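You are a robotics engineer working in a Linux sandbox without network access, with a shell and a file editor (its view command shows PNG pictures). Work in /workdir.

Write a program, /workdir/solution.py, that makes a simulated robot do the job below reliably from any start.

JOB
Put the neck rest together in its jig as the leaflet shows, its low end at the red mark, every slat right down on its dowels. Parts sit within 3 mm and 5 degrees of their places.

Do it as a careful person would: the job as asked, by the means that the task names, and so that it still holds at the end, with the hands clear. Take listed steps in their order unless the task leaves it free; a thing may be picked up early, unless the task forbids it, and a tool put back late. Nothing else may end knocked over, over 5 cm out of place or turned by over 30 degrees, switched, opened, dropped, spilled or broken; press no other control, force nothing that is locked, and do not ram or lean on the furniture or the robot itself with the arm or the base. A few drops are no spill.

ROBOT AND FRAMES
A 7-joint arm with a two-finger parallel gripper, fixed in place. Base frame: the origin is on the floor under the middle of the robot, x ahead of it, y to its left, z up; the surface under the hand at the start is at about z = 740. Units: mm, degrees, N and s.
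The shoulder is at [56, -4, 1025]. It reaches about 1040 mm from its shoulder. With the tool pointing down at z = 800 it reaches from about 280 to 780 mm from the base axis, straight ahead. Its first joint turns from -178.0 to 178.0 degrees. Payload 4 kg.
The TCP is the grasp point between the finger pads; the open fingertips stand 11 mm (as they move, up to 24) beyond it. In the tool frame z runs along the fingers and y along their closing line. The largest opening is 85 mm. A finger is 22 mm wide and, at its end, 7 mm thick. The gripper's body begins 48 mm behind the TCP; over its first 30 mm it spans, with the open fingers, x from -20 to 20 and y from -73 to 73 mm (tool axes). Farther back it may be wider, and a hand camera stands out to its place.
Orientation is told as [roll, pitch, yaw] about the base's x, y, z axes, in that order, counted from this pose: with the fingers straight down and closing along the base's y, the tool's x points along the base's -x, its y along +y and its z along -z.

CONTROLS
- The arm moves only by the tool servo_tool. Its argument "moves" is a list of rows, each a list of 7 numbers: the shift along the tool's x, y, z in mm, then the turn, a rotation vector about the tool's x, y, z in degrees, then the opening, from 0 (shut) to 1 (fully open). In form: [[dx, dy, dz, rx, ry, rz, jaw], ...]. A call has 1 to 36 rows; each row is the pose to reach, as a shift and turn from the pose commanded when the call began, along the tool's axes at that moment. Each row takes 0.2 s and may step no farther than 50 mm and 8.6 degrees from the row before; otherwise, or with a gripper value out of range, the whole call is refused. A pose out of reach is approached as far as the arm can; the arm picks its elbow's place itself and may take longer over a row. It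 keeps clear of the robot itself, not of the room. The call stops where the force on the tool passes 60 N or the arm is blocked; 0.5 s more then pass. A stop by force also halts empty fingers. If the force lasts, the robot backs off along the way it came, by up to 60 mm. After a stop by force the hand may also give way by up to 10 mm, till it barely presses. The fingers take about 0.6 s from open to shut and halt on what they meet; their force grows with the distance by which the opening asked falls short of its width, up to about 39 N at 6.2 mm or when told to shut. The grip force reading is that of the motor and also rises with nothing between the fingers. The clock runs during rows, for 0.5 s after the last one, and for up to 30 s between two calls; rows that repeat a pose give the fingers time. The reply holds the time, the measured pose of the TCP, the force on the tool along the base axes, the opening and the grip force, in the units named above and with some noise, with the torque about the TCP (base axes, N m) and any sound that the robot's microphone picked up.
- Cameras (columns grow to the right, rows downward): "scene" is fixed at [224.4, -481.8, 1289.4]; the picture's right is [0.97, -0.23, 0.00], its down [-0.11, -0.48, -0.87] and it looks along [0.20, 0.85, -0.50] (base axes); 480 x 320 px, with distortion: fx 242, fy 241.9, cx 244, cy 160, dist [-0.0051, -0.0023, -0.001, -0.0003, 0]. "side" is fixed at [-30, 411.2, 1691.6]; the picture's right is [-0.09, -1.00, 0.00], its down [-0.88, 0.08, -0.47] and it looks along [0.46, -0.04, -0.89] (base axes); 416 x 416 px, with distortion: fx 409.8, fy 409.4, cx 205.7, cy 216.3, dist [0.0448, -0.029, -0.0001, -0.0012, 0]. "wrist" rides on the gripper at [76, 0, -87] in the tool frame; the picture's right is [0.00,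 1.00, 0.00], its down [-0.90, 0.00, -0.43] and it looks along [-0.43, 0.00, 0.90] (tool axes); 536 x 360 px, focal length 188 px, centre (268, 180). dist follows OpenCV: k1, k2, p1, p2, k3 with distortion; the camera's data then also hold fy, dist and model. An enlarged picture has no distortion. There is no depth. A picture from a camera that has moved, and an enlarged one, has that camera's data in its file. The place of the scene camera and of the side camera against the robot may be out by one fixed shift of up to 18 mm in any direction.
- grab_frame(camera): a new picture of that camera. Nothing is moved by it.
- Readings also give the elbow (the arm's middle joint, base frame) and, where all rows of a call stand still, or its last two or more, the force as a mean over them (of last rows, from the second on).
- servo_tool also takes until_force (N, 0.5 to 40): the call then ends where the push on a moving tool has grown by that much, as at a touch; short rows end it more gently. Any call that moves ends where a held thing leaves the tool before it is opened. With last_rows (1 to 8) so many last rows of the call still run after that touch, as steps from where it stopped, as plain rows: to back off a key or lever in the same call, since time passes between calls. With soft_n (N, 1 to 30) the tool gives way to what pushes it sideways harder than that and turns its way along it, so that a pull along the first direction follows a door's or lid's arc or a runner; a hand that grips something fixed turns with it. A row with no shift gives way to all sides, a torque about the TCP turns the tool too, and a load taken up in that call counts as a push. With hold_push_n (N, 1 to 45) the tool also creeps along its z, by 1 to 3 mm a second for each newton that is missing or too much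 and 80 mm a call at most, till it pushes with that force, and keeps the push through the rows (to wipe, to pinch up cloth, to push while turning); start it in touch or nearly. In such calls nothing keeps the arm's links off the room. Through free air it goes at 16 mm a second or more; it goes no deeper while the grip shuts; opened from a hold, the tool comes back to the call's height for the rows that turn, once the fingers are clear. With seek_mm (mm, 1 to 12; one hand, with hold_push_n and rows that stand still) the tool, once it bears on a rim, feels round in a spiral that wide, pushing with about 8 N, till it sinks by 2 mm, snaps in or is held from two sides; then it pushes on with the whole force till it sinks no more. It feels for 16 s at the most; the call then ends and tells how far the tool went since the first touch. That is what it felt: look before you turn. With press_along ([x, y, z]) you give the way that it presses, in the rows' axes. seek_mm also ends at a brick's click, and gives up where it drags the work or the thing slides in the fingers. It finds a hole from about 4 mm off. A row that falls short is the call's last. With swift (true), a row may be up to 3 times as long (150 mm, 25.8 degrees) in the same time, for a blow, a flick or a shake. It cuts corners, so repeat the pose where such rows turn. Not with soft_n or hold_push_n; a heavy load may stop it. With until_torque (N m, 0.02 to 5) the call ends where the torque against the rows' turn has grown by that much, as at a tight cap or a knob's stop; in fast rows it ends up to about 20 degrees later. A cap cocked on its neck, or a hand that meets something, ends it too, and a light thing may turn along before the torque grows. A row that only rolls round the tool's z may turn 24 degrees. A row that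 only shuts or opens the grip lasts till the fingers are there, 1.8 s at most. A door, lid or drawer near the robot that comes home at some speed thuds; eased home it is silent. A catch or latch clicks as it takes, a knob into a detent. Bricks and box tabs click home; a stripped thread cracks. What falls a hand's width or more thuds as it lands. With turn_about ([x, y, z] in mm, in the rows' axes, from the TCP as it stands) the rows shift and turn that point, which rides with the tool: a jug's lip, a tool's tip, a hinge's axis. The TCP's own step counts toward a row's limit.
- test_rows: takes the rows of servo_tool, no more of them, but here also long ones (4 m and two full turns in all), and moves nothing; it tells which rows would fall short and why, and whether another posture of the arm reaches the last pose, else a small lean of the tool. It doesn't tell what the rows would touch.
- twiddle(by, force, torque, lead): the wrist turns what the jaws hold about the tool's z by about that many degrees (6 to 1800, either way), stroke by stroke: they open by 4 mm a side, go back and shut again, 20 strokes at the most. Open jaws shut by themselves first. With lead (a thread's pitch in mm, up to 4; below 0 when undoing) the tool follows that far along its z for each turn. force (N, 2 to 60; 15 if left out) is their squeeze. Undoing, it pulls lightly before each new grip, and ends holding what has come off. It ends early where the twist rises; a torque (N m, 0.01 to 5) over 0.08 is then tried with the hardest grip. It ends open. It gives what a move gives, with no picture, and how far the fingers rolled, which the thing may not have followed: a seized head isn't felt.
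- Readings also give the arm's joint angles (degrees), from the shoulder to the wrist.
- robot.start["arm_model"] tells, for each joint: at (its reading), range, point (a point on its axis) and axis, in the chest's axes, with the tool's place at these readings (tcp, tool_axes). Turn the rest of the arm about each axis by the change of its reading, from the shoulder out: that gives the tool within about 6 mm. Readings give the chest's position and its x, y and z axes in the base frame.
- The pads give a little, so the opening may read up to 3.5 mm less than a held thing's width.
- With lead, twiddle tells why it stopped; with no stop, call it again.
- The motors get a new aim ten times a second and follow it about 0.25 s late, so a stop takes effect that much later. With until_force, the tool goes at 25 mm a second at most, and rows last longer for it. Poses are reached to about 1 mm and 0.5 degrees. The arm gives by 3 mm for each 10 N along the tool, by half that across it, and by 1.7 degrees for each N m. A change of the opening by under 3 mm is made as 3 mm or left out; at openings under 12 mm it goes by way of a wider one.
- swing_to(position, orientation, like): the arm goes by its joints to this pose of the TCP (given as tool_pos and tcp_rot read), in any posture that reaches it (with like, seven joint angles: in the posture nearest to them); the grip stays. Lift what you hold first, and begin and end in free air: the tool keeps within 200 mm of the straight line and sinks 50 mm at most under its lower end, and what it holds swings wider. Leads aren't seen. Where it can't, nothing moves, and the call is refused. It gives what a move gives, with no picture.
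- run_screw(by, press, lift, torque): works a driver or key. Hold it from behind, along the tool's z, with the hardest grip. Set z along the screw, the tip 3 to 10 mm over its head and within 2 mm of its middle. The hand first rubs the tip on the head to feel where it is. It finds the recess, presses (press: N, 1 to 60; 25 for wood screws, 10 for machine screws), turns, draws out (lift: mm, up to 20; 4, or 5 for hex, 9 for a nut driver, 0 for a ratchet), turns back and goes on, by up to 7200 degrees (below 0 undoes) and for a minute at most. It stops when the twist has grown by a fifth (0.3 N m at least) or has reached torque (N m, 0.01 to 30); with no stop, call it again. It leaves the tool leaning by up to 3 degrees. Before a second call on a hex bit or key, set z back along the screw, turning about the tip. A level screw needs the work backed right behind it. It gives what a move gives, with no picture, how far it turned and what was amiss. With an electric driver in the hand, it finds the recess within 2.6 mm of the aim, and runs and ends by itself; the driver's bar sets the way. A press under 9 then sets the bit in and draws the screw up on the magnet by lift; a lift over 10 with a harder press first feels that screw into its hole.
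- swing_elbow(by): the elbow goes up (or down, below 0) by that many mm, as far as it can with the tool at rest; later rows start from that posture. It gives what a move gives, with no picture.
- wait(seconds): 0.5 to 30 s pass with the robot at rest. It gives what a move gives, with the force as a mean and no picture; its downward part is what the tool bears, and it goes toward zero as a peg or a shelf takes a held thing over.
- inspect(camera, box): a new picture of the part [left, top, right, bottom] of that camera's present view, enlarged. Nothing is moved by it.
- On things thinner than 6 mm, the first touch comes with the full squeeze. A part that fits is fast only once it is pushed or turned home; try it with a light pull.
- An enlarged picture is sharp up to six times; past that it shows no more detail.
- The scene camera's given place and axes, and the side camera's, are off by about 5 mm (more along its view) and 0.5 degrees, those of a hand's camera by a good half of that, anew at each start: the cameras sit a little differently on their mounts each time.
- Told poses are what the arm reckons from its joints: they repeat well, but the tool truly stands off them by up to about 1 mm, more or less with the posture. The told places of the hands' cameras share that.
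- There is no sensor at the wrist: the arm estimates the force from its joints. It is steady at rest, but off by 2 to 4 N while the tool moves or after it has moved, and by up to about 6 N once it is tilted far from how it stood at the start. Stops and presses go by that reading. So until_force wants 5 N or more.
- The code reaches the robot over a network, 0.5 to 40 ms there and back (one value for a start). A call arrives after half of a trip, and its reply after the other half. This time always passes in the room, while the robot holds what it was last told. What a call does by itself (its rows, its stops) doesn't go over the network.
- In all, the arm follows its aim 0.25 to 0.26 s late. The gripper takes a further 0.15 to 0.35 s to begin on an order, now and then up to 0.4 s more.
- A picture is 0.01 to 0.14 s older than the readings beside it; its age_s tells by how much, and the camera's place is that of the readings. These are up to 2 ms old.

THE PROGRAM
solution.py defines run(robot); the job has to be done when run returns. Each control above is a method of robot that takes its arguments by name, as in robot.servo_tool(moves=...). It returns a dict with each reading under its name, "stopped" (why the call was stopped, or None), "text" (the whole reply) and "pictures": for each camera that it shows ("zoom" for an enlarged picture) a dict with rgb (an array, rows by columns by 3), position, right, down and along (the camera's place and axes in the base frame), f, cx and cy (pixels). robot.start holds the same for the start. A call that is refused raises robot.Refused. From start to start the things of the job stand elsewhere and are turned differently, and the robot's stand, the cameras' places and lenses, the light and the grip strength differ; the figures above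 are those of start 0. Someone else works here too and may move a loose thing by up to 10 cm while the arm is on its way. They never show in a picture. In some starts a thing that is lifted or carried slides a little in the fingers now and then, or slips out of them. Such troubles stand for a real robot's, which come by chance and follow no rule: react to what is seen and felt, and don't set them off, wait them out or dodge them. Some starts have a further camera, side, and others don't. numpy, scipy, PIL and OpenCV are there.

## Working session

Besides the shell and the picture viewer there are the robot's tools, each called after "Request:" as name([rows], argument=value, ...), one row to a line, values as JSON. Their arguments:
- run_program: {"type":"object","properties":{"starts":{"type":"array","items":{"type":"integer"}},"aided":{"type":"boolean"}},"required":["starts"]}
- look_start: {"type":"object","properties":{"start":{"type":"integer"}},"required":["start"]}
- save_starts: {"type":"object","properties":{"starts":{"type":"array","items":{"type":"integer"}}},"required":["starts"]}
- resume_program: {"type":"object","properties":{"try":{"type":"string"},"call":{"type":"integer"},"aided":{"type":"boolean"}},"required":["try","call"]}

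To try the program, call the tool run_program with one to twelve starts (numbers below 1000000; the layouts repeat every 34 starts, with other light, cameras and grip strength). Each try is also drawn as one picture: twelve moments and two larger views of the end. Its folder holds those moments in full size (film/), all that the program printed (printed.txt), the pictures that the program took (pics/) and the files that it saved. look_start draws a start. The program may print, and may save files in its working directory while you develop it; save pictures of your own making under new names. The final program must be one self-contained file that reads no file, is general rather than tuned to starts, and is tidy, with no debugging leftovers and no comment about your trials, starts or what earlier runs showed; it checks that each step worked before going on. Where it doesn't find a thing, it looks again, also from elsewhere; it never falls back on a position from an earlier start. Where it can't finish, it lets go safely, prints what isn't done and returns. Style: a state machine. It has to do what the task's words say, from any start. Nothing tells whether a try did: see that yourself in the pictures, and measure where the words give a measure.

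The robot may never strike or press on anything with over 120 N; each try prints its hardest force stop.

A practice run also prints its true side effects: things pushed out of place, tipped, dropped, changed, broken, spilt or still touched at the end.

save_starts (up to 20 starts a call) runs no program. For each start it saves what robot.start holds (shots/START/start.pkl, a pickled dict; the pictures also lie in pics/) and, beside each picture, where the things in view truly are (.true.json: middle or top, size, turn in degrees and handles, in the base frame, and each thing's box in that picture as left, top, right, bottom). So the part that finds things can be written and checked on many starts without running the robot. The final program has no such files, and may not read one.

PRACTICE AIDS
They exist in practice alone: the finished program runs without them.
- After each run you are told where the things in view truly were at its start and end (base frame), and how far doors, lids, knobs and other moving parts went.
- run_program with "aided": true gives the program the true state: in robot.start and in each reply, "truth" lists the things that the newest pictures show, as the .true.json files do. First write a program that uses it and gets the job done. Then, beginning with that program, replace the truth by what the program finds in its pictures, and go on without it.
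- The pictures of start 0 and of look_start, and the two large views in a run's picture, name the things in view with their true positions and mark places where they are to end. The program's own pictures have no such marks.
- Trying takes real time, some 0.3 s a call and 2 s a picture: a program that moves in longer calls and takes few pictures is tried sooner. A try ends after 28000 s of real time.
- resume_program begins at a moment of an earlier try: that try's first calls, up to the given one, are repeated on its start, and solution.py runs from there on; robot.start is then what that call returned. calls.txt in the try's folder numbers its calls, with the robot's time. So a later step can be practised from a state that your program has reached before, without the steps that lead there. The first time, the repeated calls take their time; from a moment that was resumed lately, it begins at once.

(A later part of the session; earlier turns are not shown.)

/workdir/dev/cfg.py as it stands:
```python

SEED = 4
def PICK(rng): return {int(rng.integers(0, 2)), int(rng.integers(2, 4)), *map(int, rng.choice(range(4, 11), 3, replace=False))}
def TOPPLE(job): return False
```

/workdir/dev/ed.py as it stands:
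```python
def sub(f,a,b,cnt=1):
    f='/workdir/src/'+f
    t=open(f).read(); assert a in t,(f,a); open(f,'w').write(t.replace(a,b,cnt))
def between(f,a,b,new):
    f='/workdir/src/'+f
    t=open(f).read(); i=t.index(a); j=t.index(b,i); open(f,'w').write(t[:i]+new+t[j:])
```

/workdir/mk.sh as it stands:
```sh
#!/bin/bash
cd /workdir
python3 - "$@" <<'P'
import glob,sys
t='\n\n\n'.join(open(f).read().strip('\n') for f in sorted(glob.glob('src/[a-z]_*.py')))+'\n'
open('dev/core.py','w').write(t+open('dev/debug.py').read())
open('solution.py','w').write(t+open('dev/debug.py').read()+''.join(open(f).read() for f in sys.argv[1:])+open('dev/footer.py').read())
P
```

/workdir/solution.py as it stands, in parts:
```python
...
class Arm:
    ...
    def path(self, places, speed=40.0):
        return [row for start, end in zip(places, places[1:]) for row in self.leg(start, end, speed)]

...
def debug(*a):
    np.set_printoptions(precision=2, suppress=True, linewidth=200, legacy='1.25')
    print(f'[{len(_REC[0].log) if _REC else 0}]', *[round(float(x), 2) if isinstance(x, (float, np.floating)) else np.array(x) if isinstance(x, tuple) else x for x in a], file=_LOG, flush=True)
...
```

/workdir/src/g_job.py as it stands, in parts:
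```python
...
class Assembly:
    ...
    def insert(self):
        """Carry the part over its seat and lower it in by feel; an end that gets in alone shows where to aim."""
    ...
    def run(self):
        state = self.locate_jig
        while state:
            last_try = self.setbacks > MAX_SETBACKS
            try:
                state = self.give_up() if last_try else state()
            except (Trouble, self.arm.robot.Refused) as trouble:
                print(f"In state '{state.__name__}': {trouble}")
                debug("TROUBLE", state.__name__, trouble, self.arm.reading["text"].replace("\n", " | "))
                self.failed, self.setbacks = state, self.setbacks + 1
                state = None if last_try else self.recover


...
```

```bash
cd /workdir; ./mk.sh dev/drop_main.py dev/cfg.py; python3 -c "import ast;ast.parse(open('solution.py').read())"; df -h /workdir | tail -1
```

```text
/dev/vda        252G  7.6G   74G  10% /
```

Request:
run_program(starts=[25,14,8,26,1,13,17,32], aided=true)

```text
start 25: the program ran to its end; ended at 889 s after 384 calls; force stops 0; side effects: none; picture: runs/036_start25/film.png
truly, at the start (base frame, mm): notched stretcher middle [423.0, 133.0, 754.0], turned -5.0 degrees; notched stretcher middle [470.0, 179.0, 754.0], turned 0.0 degrees; dowelled cheek middle [508.0, 348.0, 793.0], turned -92.0 degrees; dowelled cheek middle [482.0, 412.0, 793.0], turned -99.0 degrees; pale drilled slat middle [515.0, -236.0, 747.0], turned -6.0 degrees; dark drilled slat middle [484.0, -427.0, 747.0], turned -1.0 degrees; pale drilled slat middle [473.0, -301.0, 747.0], turned -2.0 degrees; pale drilled slat middle [491.0, -355.0, 747.0], turned 0.0 degrees; pale drilled slat middle [506.0,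 222.0, 747.0], turned 2.0 degrees; dark drilled slat middle [503.0, 290.0, 747.0], turned 0.0 degrees; pale drilled slat middle [481.0, -522.0, 747.0], turned 18.0 degrees; leaflet middle [829.0, -92.0, 873.0], turned -97.0 degrees
truly, at the end (base frame, mm): notched stretcher middle [545.0, -50.0, 766.0], turned -90.0 degrees; notched stretcher middle [405.0, -50.0, 766.0], turned -90.0 degrees; dowelled cheek middle [475.0, 50.0, 805.0], turned -90.0 degrees; dowelled cheek middle [475.0, -150.0, 805.0], turned -90.0 degrees; pale drilled slat middle [359.0, -49.0, 793.0], turned -90.0 degrees; dark drilled slat middle [398.0, -49.0, 798.0], turned 90.0 degrees; pale drilled slat middle [436.0, -49.0, 807.0], turned -90.0 degrees; pale drilled slat middle [473.0, -50.0, 820.0], turned -90.0 degrees; pale drilled slat middle [591.0, -50.0, 851.0], turned -90.0 degrees; dark drilled slat middle [550.0, -50.0, 847.0], turned -90.0 degrees; pale drilled slat middle [510.0, -50.0, 835.0], turned -90.0 degrees; leaflet middle [829.0, -92.0, 873.0], turned -97.0 degrees
In state 'insert': forced drop
In state 'insert': forced drop
In state 'insert': forced drop
In state 'insert': forced drop
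In state 'insert': forced drop

start 14: the program ran to its end; ended at 1165 s after 474 calls; force stops 0; side effects: none; picture: runs/036_start14/film.png
truly, at the start (base frame, mm): notched stretcher middle [420.0, 70.0, 754.0], turned 3.0 degrees; notched stretcher middle [470.0, 129.0, 754.0], turned 0.0 degrees; dowelled cheek middle [477.0, 300.0, 793.0], turned -90.0 degrees; dowelled cheek middle [566.0, 340.0, 793.0], turned -92.0 degrees; pale drilled slat middle [541.0, -296.0, 747.0], turned 0.0 degrees; dark drilled slat middle [484.0, -473.0, 747.0], turned 3.0 degrees; pale drilled slat middle [477.0, -346.0, 747.0], turned -2.0 degrees; pale drilled slat middle [502.0, -412.0, 747.0], turned 176.0 degrees; pale drilled slat middle [523.0, 171.0, 747.0], turned -179.0 degrees; dark drilled slat middle [536.0, 255.0, 747.0], turned -1.0 degrees; pale drilled slat middle [503.0, -553.0, 747.0], turned 11.0 degrees; leaflet middle [826.0, -106.0, 873.0], turned -91.0 degrees
truly, at the end (base frame, mm): notched stretcher middle [545.0, -100.0, 766.0], turned -90.0 degrees; notched stretcher middle [405.0, -100.0, 766.0], turned -90.0 degrees; dowelled cheek middle [474.0, -200.0, 805.0], turned -90.0 degrees; dowelled cheek middle [475.0, 0.0, 805.0], turned -90.0 degrees; pale drilled slat middle [358.0, -100.0, 793.0], turned -90.0 degrees; dark drilled slat middle [397.0, -100.0, 798.0], turned -90.0 degrees; pale drilled slat middle [590.0, -100.0, 851.0], turned -90.0 degrees; pale drilled slat middle [435.0, -100.0, 807.0], turned 90.0 degrees; pale drilled slat middle [509.0, -100.0, 835.0], turned -90.0 degrees; dark drilled slat middle [548.0, -100.0, 847.0], turned -90.0 degrees; pale drilled slat middle [472.0, -100.0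, 820.0], turned 90.0 degrees
In state 'insert': forced drop
In state 'insert': forced drop
In state 'approach': the part is no longer where it was seen
In state 'insert': forced drop
In state 'insert': forced drop
In state 'insert': forced drop

start 8: the program ran to its end; ended at 1213 s after 473 calls; force stops 0; side effects: none; picture: runs/036_start8/film.png
truly, at the start (base frame, mm): notched stretcher middle [473.0, 76.0, 754.0], turned -1.0 degrees; notched stretcher middle [442.0, 115.0, 754.0], turned 0.0 degrees; dowelled cheek middle [464.0, 290.0, 793.0], turned -86.0 degrees; dowelled cheek middle [529.0, 353.0, 793.0], turned -90.0 degrees; pale drilled slat middle [474.0, -274.0, 747.0], turned 174.0 degrees; dark drilled slat middle [489.0, -464.0, 747.0], turned 2.0 degrees; pale drilled slat middle [571.0, -345.0, 747.0], turned 5.0 degrees; pale drilled slat middle [445.0, -407.0, 747.0], turned 1.0 degrees; pale drilled slat middle [442.0, 180.0, 747.0], turned 5.0 degrees; dark drilled slat middle [470.0, 241.0, 747.0], turned 0.0 degrees; pale drilled slat middle [532.0, -590.0, 747.0], turned 18.0 degrees
truly, at the end (base frame, mm): notched stretcher middle [405.0, -100.0, 766.0], turned -90.0 degrees; notched stretcher middle [545.0, -100.0, 766.0], turned -90.0 degrees; dowelled cheek middle [475.0, -200.0, 805.0], turned -90.0 degrees; dowelled cheek middle [475.0, 0.0, 805.0], turned -90.0 degrees; pale drilled slat middle [358.0, -100.0, 793.0], turned 90.0 degrees; dark drilled slat middle [397.0, -100.0, 798.0], turned -90.0 degrees; pale drilled slat middle [436.0, -100.0, 807.0], turned -90.0 degrees; pale drilled slat middle [473.0, -100.0, 820.0], turned 90.0 degrees; pale drilled slat middle [510.0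, -100.0, 835.0], turned 90.0 degrees; dark drilled slat middle [549.0, -100.0, 847.0], turned -90.0 degrees; pale drilled slat middle [590.0, -100.0, 851.0], turned -90.0 degrees
In state 'insert': forced drop
In state 'insert': forced drop
In state 'insert': forced drop
In state 'insert': forced drop
In state 'insert': forced drop

start 26: the program ran to its end; ended at 887 s after 395 calls; force stops 0; side effects: none; picture: runs/036_start26/film.png
truly, at the start (base frame, mm): notched stretcher middle [352.0, 374.0, 754.0], turned 45.0 degrees; notched stretcher middle [349.0, 466.0, 754.0], turned 51.0 degrees; dowelled cheek middle [236.0, 583.0, 793.0], turned -45.0 degrees; dowelled cheek middle [180.0, 630.0, 793.0], turned -46.0 degrees; pale drilled slat middle [642.0, 182.0, 747.0], turned 47.0 degrees; dark drilled slat middle [842.0, 66.0, 747.0], turned 42.0 degrees; pale drilled slat middle [726.0, 171.0, 747.0], turned 46.0 degrees; pale drilled slat middle [740.0, 93.0, 747.0], turned 45.0 degrees; pale drilled slat middle [282.0, 475.0, 747.0], turned 46.0 degrees; dark drilled slat middle [251.0, 524.0, 747.0], turned 46.0 degrees; pale drilled slat middle [819.0, -47.0, 747.0], turned 43.0 degrees
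truly, at the end (base frame, mm): notched stretcher middle [562.0, 350.0, 766.0], turned -45.0 degrees; notched stretcher middle [464.0, 251.0, 766.0], turned -45.0 degrees; dowelled cheek middle [584.0, 230.0, 805.0], turned -45.0 degrees; dowelled cheek middle [443.0, 372.0, 805.0], turned -45.0 degrees; pale drilled slat middle [431.0, 218.0, 793.0], turned -45.0 degrees; dark drilled slat middle [566.0, 353.0, 847.0], turned -45.0 degrees; pale drilled slat middle [486.0, 273.0, 807.0], turned 135.0 degrees; pale drilled slat middle [512.0, 299.0, 820.0], turned -45.0 degrees; pale drilled slat middle [595.0, 383.0, 851.0], turned -45.0 degrees; dark drilled slat middle [459.0, 246.0, 798.0], turned -45.0 degrees; pale drilled slat middle [538.0, 326.0, 835.0], turned -45.0 degrees
In state 'insert': forced drop
In state 'insert': forced drop
In state 'insert': forced drop
In state 'insert': forced drop
In state 'insert': forced drop

start 1: the program ran to its end; ended at 940 s after 411 calls; force stops 0; side effects: none; picture: runs/036_start1/film.png
truly, at the start (base frame, mm): notched stretcher middle [475.0, 372.0, 754.0], turned 1.0 degrees; notched stretcher middle [552.0, 406.0, 754.0], turned 0.0 degrees; dowelled cheek middle [493.0, 592.0, 793.0], turned -94.0 degrees; dowelled cheek middle [597.0, 666.0, 793.0], turned -92.0 degrees; pale drilled slat middle [516.0, 18.0, 747.0], turned -4.0 degrees; dark drilled slat middle [520.0, -167.0, 747.0], turned 0.0 degrees; pale drilled slat middle [553.0, -45.0, 747.0], turned 2.0 degrees; pale drilled slat middle [480.0, -105.0, 747.0], turned 2.0 degrees; pale drilled slat middle [509.0, 486.0, 747.0], turned 0.0 degrees; dark drilled slat middle [520.0, 541.0, 747.0], turned 0.0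 degrees; pale drilled slat middle [650.0, -272.0, 747.0], turned 21.0 degrees
truly, at the end (base frame, mm): notched stretcher middle [595.0, 200.0, 766.0], turned 90.0 degrees; notched stretcher middle [455.0, 200.0, 766.0], turned 90.0 degrees; dowelled cheek middle [524.0, 100.0, 805.0], turned -90.0 degrees; dowelled cheek middle [525.0, 300.0, 805.0], turned -90.0 degrees; pale drilled slat middle [408.0, 200.0, 793.0], turned 90.0 degrees; dark drilled slat middle [599.0, 200.0, 847.0], turned 90.0 degrees; pale drilled slat middle [485.0, 200.0, 807.0], turned -90.0 degrees; pale drilled slat middle [640.0, 200.0, 851.0], turned 90.0 degrees; pale drilled slat middle [559.0, 200.0, 835.0], turned 90.0 degrees; dark drilled slat middle [447.0, 200.0, 798.0], turned 90.0 degrees; pale drilled slat middle [522.0, 200.0, 820.0], turned -90.0 degrees; leaflet middle [873.0, 242.0, 873.0], turned -98.0 degrees
In state 'insert': forced drop
In state 'insert': forced drop
In state 'insert': forced drop
In state 'insert': forced drop
In state 'insert': forced drop

start 13: the program ran to its end; ended at 915 s after 395 calls; force stops 0; side effects: none; picture: runs/036_start13/film.png
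truly, at the start (base frame, mm): notched stretcher middle [255.0, 507.0, 754.0], turned 53.0 degrees; notched stretcher middle [241.0, 565.0, 754.0], turned 45.0 degrees; dowelled cheek middle [110.0, 669.0, 793.0], turned -44.0 degrees; dowelled cheek middle [97.0, 793.0, 793.0], turned -67.0 degrees; pale drilled slat middle [539.0, 259.0, 747.0], turned 46.0 degrees; dark drilled slat middle [694.0, 174.0, 747.0], turned 45.0 degrees; pale drilled slat middle [606.0, 259.0, 747.0], turned 45.0 degrees; pale drilled slat middle [654.0, 228.0, 747.0], turned 47.0 degrees; pale drilled slat middle [188.0, 587.0, 747.0], turned 42.0 degrees; dark drilled slat middle [124.0, 620.0, 747.0], turned 45.0 degrees; pale drilled slat middle [746.0, 89.0, 747.0], turned -132.0 degrees
truly, at the end (base frame, mm): notched stretcher middle [456.0, 456.0, 766.0], turned 135.0 degrees; notched stretcher middle [357.0, 357.0, 766.0], turned 135.0 degrees; dowelled cheek middle [478.0, 337.0, 805.0], turned -45.0 degrees; dowelled cheek middle [336.0, 478.0, 805.0], turned -45.0 degrees; pale drilled slat middle [324.0, 325.0, 793.0], turned 135.0 degrees; dark drilled slat middle [352.0, 352.0, 798.0], turned 135.0 degrees; pale drilled slat middle [379.0, 379.0, 807.0], turned 135.0 degrees; pale drilled slat middle [405.0, 406.0, 820.0], turned 135.0 degrees; pale drilled slat middle [431.0, 432.0, 835.0], turned 135.0 degrees; dark drilled slat middle [459.0, 460.0, 847.0], turned 135.0 degrees; pale drilled slat middle [488.0, 489.0, 851.0], turned -45.0 degrees
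In state 'approach': the part is no longer where it was seen
In state 'insert': forced drop
In state 'insert': forced drop
In state 'insert': forced drop
In state 'insert': forced drop
In state 'insert': forced drop

start 17: the program ran to its end; ended at 1027 s after 434 calls; force stops 0; side effects: none; picture: runs/036_start17/film.png
truly, at the start (base frame, mm): notched stretcher middle [390.0, 572.0, 754.0], turned -135.0 degrees; notched stretcher middle [391.0, 644.0, 754.0], turned -141.0 degrees; dowelled cheek middle [195.0, 682.0, 793.0], turned -45.0 degrees; dowelled cheek middle [194.0, 796.0, 793.0], turned -62.0 degrees; pale drilled slat middle [582.0, 241.0, 747.0], turned -129.0 degrees; dark drilled slat middle [713.0, 118.0, 747.0], turned 44.0 degrees; pale drilled slat middle [665.0, 241.0, 747.0], turned 45.0 degrees; pale drilled slat middle [699.0, 201.0, 747.0], turned 48.0 degrees; pale drilled slat middle [263.0, 596.0, 747.0], turned 46.0 degrees; dark drilled slat middle [247.0, 661.0, 747.0], turned 49.0 degrees; pale drilled slat middle [854.0, 156.0, 747.0], turned 47.0 degrees
truly, at the end (base frame, mm): notched stretcher middle [527.0, 456.0, 766.0], turned -45.0 degrees; notched stretcher middle [427.0, 357.0, 766.0], turned 135.0 degrees; dowelled cheek middle [548.0, 336.0, 805.0], turned -45.0 degrees; dowelled cheek middle [406.0, 477.0, 805.0], turned -45.0 degrees; pale drilled slat middle [394.0, 325.0, 793.0], turned 135.0 degrees; dark drilled slat middle [530.0, 459.0, 847.0], turned -45.0 degrees; pale drilled slat middle [449.0, 379.0, 807.0], turned -45.0 degrees; pale drilled slat middle [502.0, 431.0, 835.0], turned -45.0 degrees; pale drilled slat middle [475.0, 405.0, 820.0], turned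 -45.0 degrees; dark drilled slat middle [422.0, 352.0, 798.0], turned -45.0 degrees; pale drilled slat middle [560.0, 488.0, 851.0], turned -45.0 degrees
In state 'insert': forced drop
In state 'insert': forced drop
In state 'approach': the part is no longer where it was seen
In state 'insert': forced drop
In state 'insert': forced drop
In state 'insert': forced drop

start 32: the program ran to its end; ended at 1130 s after 463 calls; force stops 0; side effects: none; picture: runs/036_start32/film.png
truly, at the start (base frame, mm): notched stretcher middle [328.0, 444.0, 754.0], turned 45.0 degrees; notched stretcher middle [305.0, 469.0, 754.0], turned 44.0 degrees; dowelled cheek middle [222.0, 632.0, 793.0], turned -42.0 degrees; dowelled cheek middle [148.0, 661.0, 793.0], turned -38.0 degrees; pale drilled slat middle [596.0, 208.0, 747.0], turned 43.0 degrees; dark drilled slat middle [766.0, 91.0, 747.0], turned 46.0 degrees; pale drilled slat middle [622.0, 150.0, 747.0], turned 44.0 degrees; pale drilled slat middle [711.0, 119.0, 747.0], turned 45.0 degrees; pale drilled slat middle [276.0, 540.0, 747.0], turned 43.0 degrees; dark drilled slat middle [233.0, 573.0, 747.0], turned 45.0 degrees; pale drilled slat middle [858.0, 81.0, 747.0], turned 50.0 degrees
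truly, at the end (base frame, mm): notched stretcher middle [527.0, 385.0, 766.0], turned -45.0 degrees; notched stretcher middle [428.0, 287.0, 766.0], turned -45.0 degrees; dowelled cheek middle [549.0, 265.0, 805.0], turned -45.0 degrees; dowelled cheek middle [407.0, 406.0, 805.0], turned -45.0 degrees; pale drilled slat middle [395.0, 254.0, 793.0], turned -45.0 degrees; dark drilled slat middle [531.0, 388.0, 847.0], turned -45.0 degrees; pale drilled slat middle [449.0, 308.0, 807.0], turned -45.0 degrees; pale drilled slat middle [502.0, 360.0, 835.0], turned -45.0 degrees; pale drilled slat middle [476.0, 334.0, 820.0], turned -45.0 degrees; dark drilled slat middle [423.0, 281.0, 798.0], turned -45.0 degrees; pale drilled slat middle [560.0, 417.0, 851.0], turned -45.0 degrees
In state 'approach': the part is no longer where it was seen
In state 'insert': forced drop
In state 'insert': forced drop
In state 'insert': forced drop
In state 'insert': forced drop
In state 'insert': forced drop
```

```bash
cd /workdir; ls dev; ls shots | tr '\n' ' '; grep -l -i leaflet dev/*.py; python3 - <<'E'
import glob,re
lay={}
for d in sorted(glob.glob('/workdir/runs/0*_start*')):
    s=int(d.split('start')[1]); 
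    if glob.glob(d+'/rec.pkl'): lay.setdefault(s%34,[]).append(d[14:])
print({k:v[-1] for k,v in sorted(lay.items())}, len(lay))
E
```

```text
c5.npy
cal0.py
cal1.py
cal2.py
cal3.py
calls.py
cfg.py
cheekfit.py
col.py
col2.py
core.py
d.sh
debug.py
det.py
det2.py
det3.py
drop_main.py
ed.py
footer.py
hit.py
leaf.py
lib0.py
load.py
mc.py
miss_main.py
mkpitch.py
mksurvey.py
mont.py
notch_main.py
orth.py
pitch.pkl
plan_all.py
plan_one.py
pp.py
q.py
reg.py
regstill.py
regsurvey.py
show.py
sol_v1.py
stat.py
stat2.py
survey_main.py
t1.py
t10.py
t11.py
t12.py
t2.py
t3.py
t36.py
t37.py
t4.py
t5.py
t6.py
t7.py
t8.py
t9.py
track.py
truth.py
unstick_main.py
0 1 10 11 12 13 14 15 16 17 18 19 2 20 21 22 23 24 25 26 27 28 29 3 30 31 32 33 4 5 6 7 8 9 dev/core.py
dev/load.py
dev/mc.py
dev/regsurvey.py
dev/truth.py
{0: '033_start102', 1: '036_start1', 2: '033_start104', 3: '035_start3', 4: '033_start106', 5: '033_start107', 6: '033_start108', 7: '033_start109', 8: '036_start8', 9: '033_start111', 10: '035_start10', 11: '034_start113', 12: '034_start114', 13: '036_start13', 14: '036_start14', 15: '034_start117', 16: '034_start118', 17: '036_start17', 18: '035_start18', 19: '034_start121', 20: '034_start122', 21: '034_start123', 22: '021_start22', 23: '018_start23', 25: '036_start25', 26: '036_start26', 27: '029_start27', 30: '035_start30', 31: '032_start31', 32: '036_start32', 33: '035_start33'} 31
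```

```bash
cd /workdir; cat dev/leaf.py; ls -d runs/*start24 runs/*start28 runs/*start29; ls runs/031_start24/pics | head -30
```

```text
from load import *
out=[]
for d in sorted(sum((glob.glob(a) for a in sys.argv[1:]),[])):
    s=int(d.split('start')[1]); P=pics(load(d))
    j0,m=calib(d)
    best=None
    for p,o in P:
        v=View(p,m,None)
        quad=apply(j0,[(330,160,200),(330,-160,200),(270,-160,0),(270,160,0)])
        if apply(inverse(v.camera),quad)[:,2].min()<30: continue
        px=v.project(quad); H,W=v.open.shape
        q=np.clip(px,0,(W,H))
        A=cv2.contourArea(q.astype(np.float32)); inside=A/max(cv2.contourArea(px.astype(np.float32)),1)
        a=A*inside**3
        if best is None or a>best[0]: best=(a,v,q)
    a,v,px=best
    x0,y0=np.maximum(px.min(0)-25,0).astype(int); x1,y1=(px.max(0)+25).astype(int)
    c=(v.levels-20).astype(np.uint8)[y0:y1,x0:x1,::-1]
    c=cv2.resize(c,(400,260),interpolation=cv2.INTER_CUBIC); cv2.putText(c,str(s),(5,20),0,0.7,(0,0,255),2); out.append(c)
out+=[out[0]*0]*(-len(out)%4)
cv2.imwrite('view/a.png',np.vstack([np.hstack(out[i:i+4]) for i in range(0,len(out),4)]))
runs/031_start24
runs/031_start28
runs/031_start29
000_scene.json
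000_scene.png
000_side.json
000_side.png
000_wrist.json
000_wrist.png
005_wrist.json
005_wrist.png
007_zoom.json
007_zoom.png
010_zoom.json
010_zoom.png
012_zoom.json
012_zoom.png
015_zoom.json
015_zoom.png
017_zoom.json
017_zoom.png
020_zoom.json
020_zoom.png
022_zoom.json
022_zoom.png
029_zoom.json
029_zoom.png
031_zoom.json
031_zoom.png
034_zoom.json
034_zoom.png
036_zoom.json
036_zoom.png
```

```bash
cd /workdir; python3 dev/leaf.py runs/036_start{1,8,13,14,17,25,26,32} runs/035_start{3,10,18,30,33} runs/032_start31 runs/029_start27 runs/021_start22 runs/018_start23 2>&1 | tail -3; python3 - <<'E'
import cv2,numpy as np,glob
a=cv2.imread('/workdir/view/a.png')
out=[]
for s in (24,28,29):
    f=sorted(glob.glob(f'/workdir/runs/031_start{s}/pics/*_wrist.png'))[1]
    out.append(cv2.resize(cv2.imread(f)[:200,110:430],(400,260),interpolation=cv2.INTER_CUBIC))
a[-260:,400:]=np.hstack(out)
cv2.imwrite('/workdir/view/a.png',a)
E
```

```text
(no output)
```

View /workdir/view/a.png

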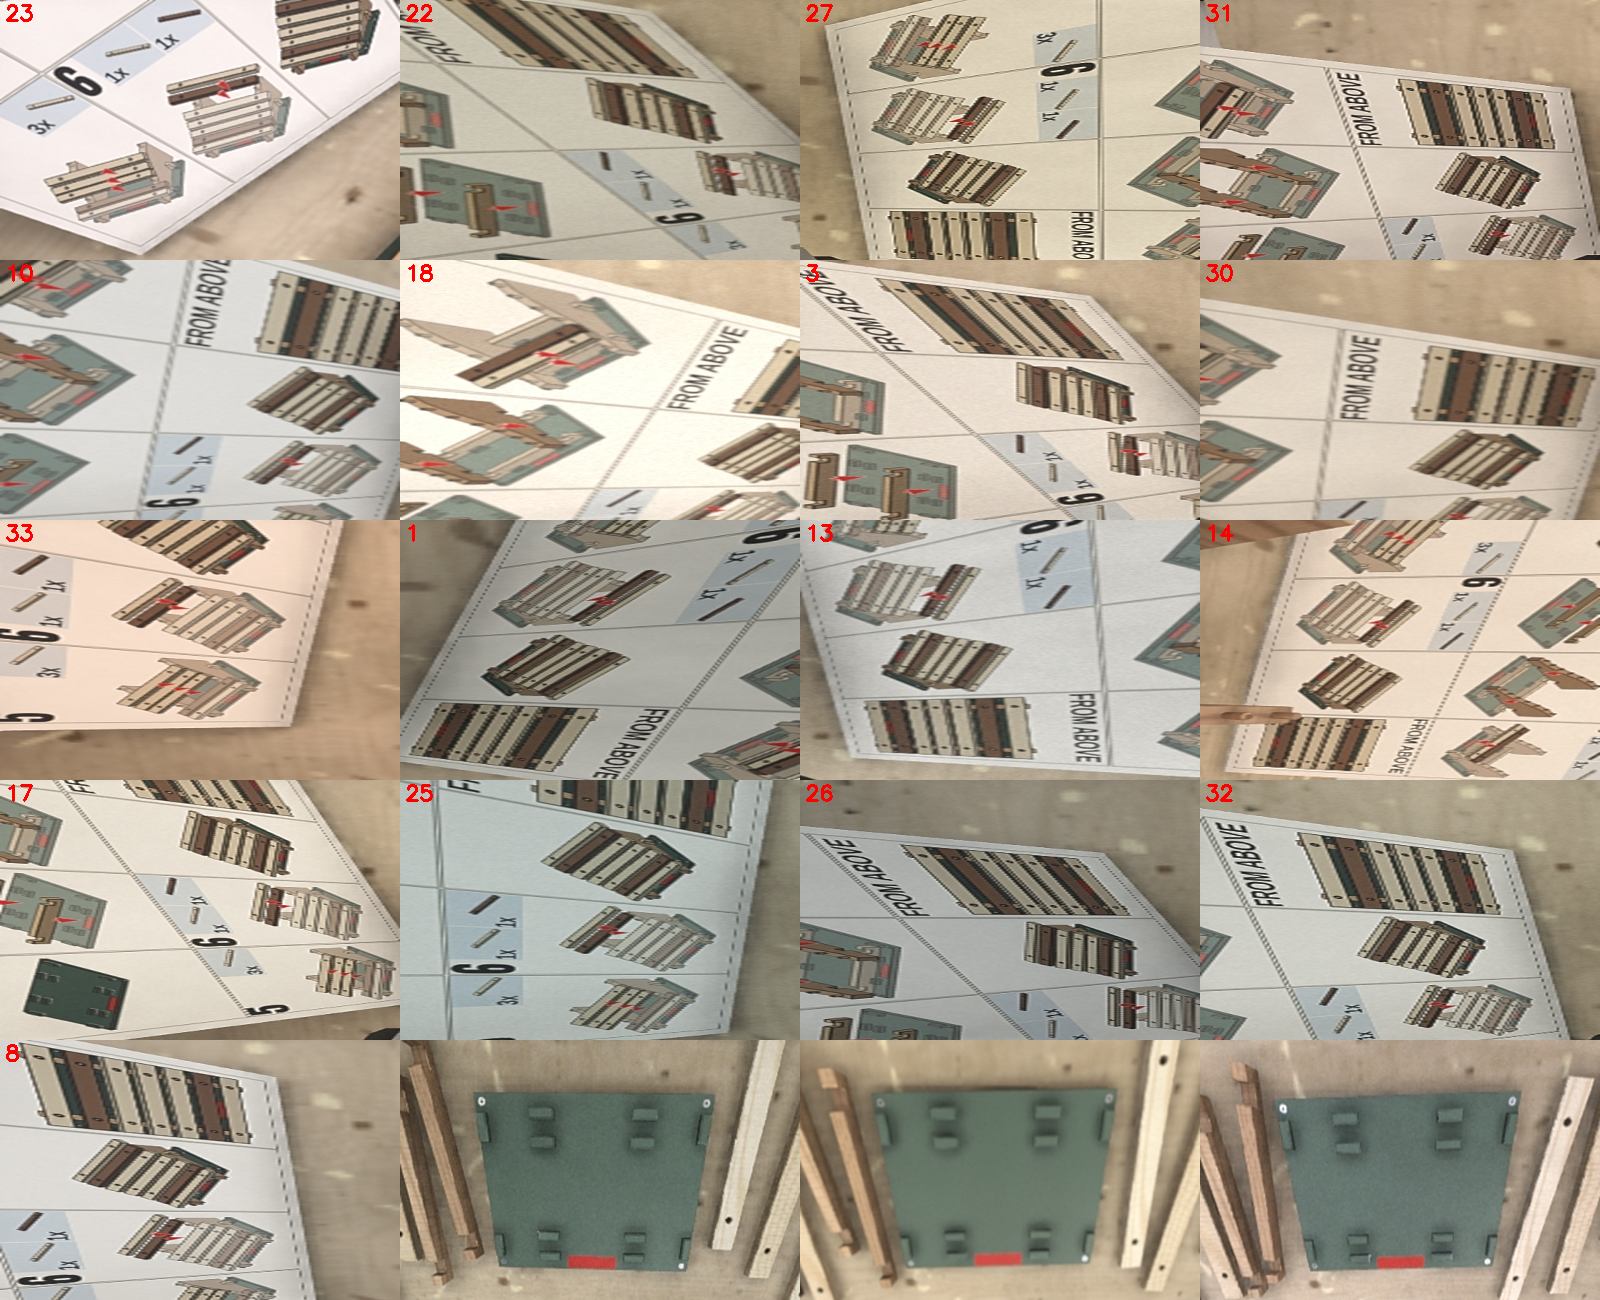

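```bash
cd /workdir; python3 - <<'E'
import cv2,numpy as np,glob
out=[]
for s in (24,28,29):
    fs=sorted(glob.glob(f'/workdir/runs/031_start{s}/pics/*_wrist.png')+glob.glob(f'/workdir/runs/031_start{s}/pics/*_zoom.png'))
    def white(f):
        a=cv2.imread(f).astype(int); return ((a.min(2)>130)&(a.max(2)-a.min(2)<22)).mean()
    for f in sorted(fs,key=white)[-3:]:
        c=cv2.resize(cv2.imread(f),(536,360)); cv2.putText(c,str(s),(5,20),0,0.7,(0,0,255),2); out.append(c)
cv2.imwrite('/workdir/view/a.png',np.vstack([np.hstack(out[i:i+3]) for i in (0,3,6)]))
E
```

```text
(no output)
```

View /workdir/view/a.png

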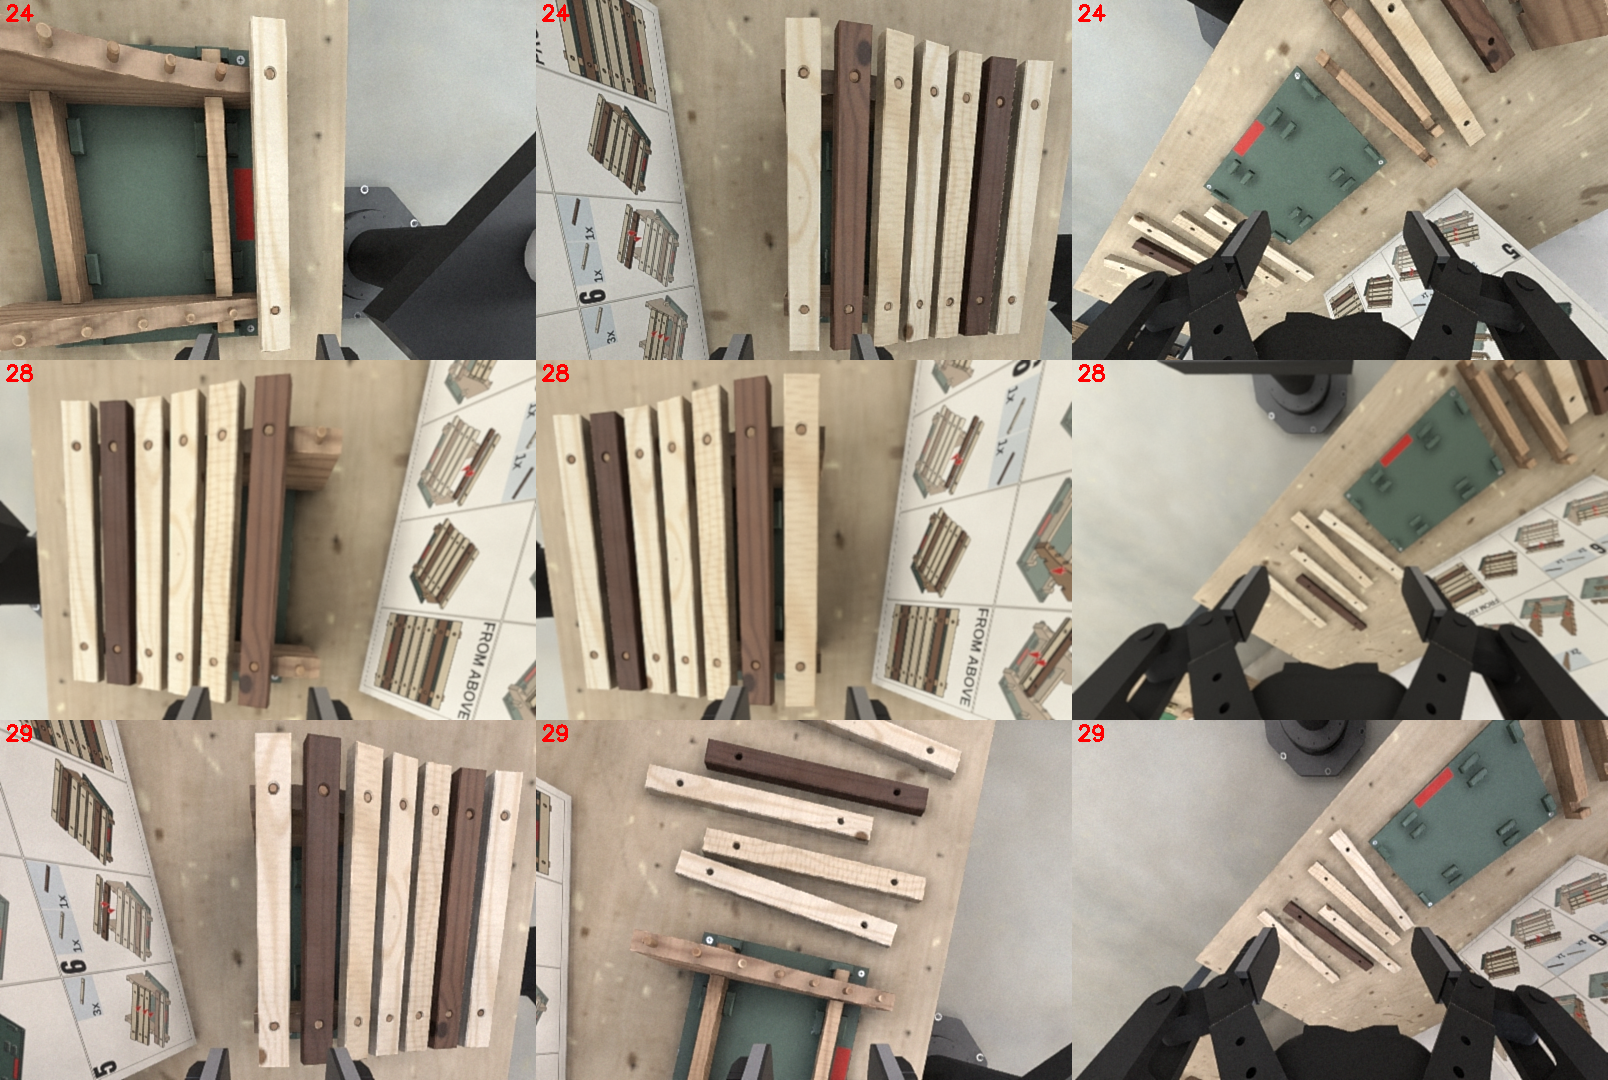

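```bash
cd /workdir; python3 - <<'E'
import sys; sys.path.insert(0,'dev')
from ed import *
sub('g_job.py','''            except (Trouble, self.arm.robot.Refused) as trouble:''','''            except (Trouble, self.arm.robot.Refused, ValueError) as trouble:''')
sub('g_job.py','''                debug("TROUBLE", state.__name__, trouble, self''','''                debug("TROUBLE", state.__name__, trouble, _tb.format_exc() * isinstance(trouble, ValueError), self''')
E
sed -i 's/SEED = 4/SEED = 5/' dev/cfg.py; ./mk.sh dev/drop_main.py dev/cfg.py; python3 -c "import ast;ast.parse(open('solution.py').read())"
```

```text
(no output)
```

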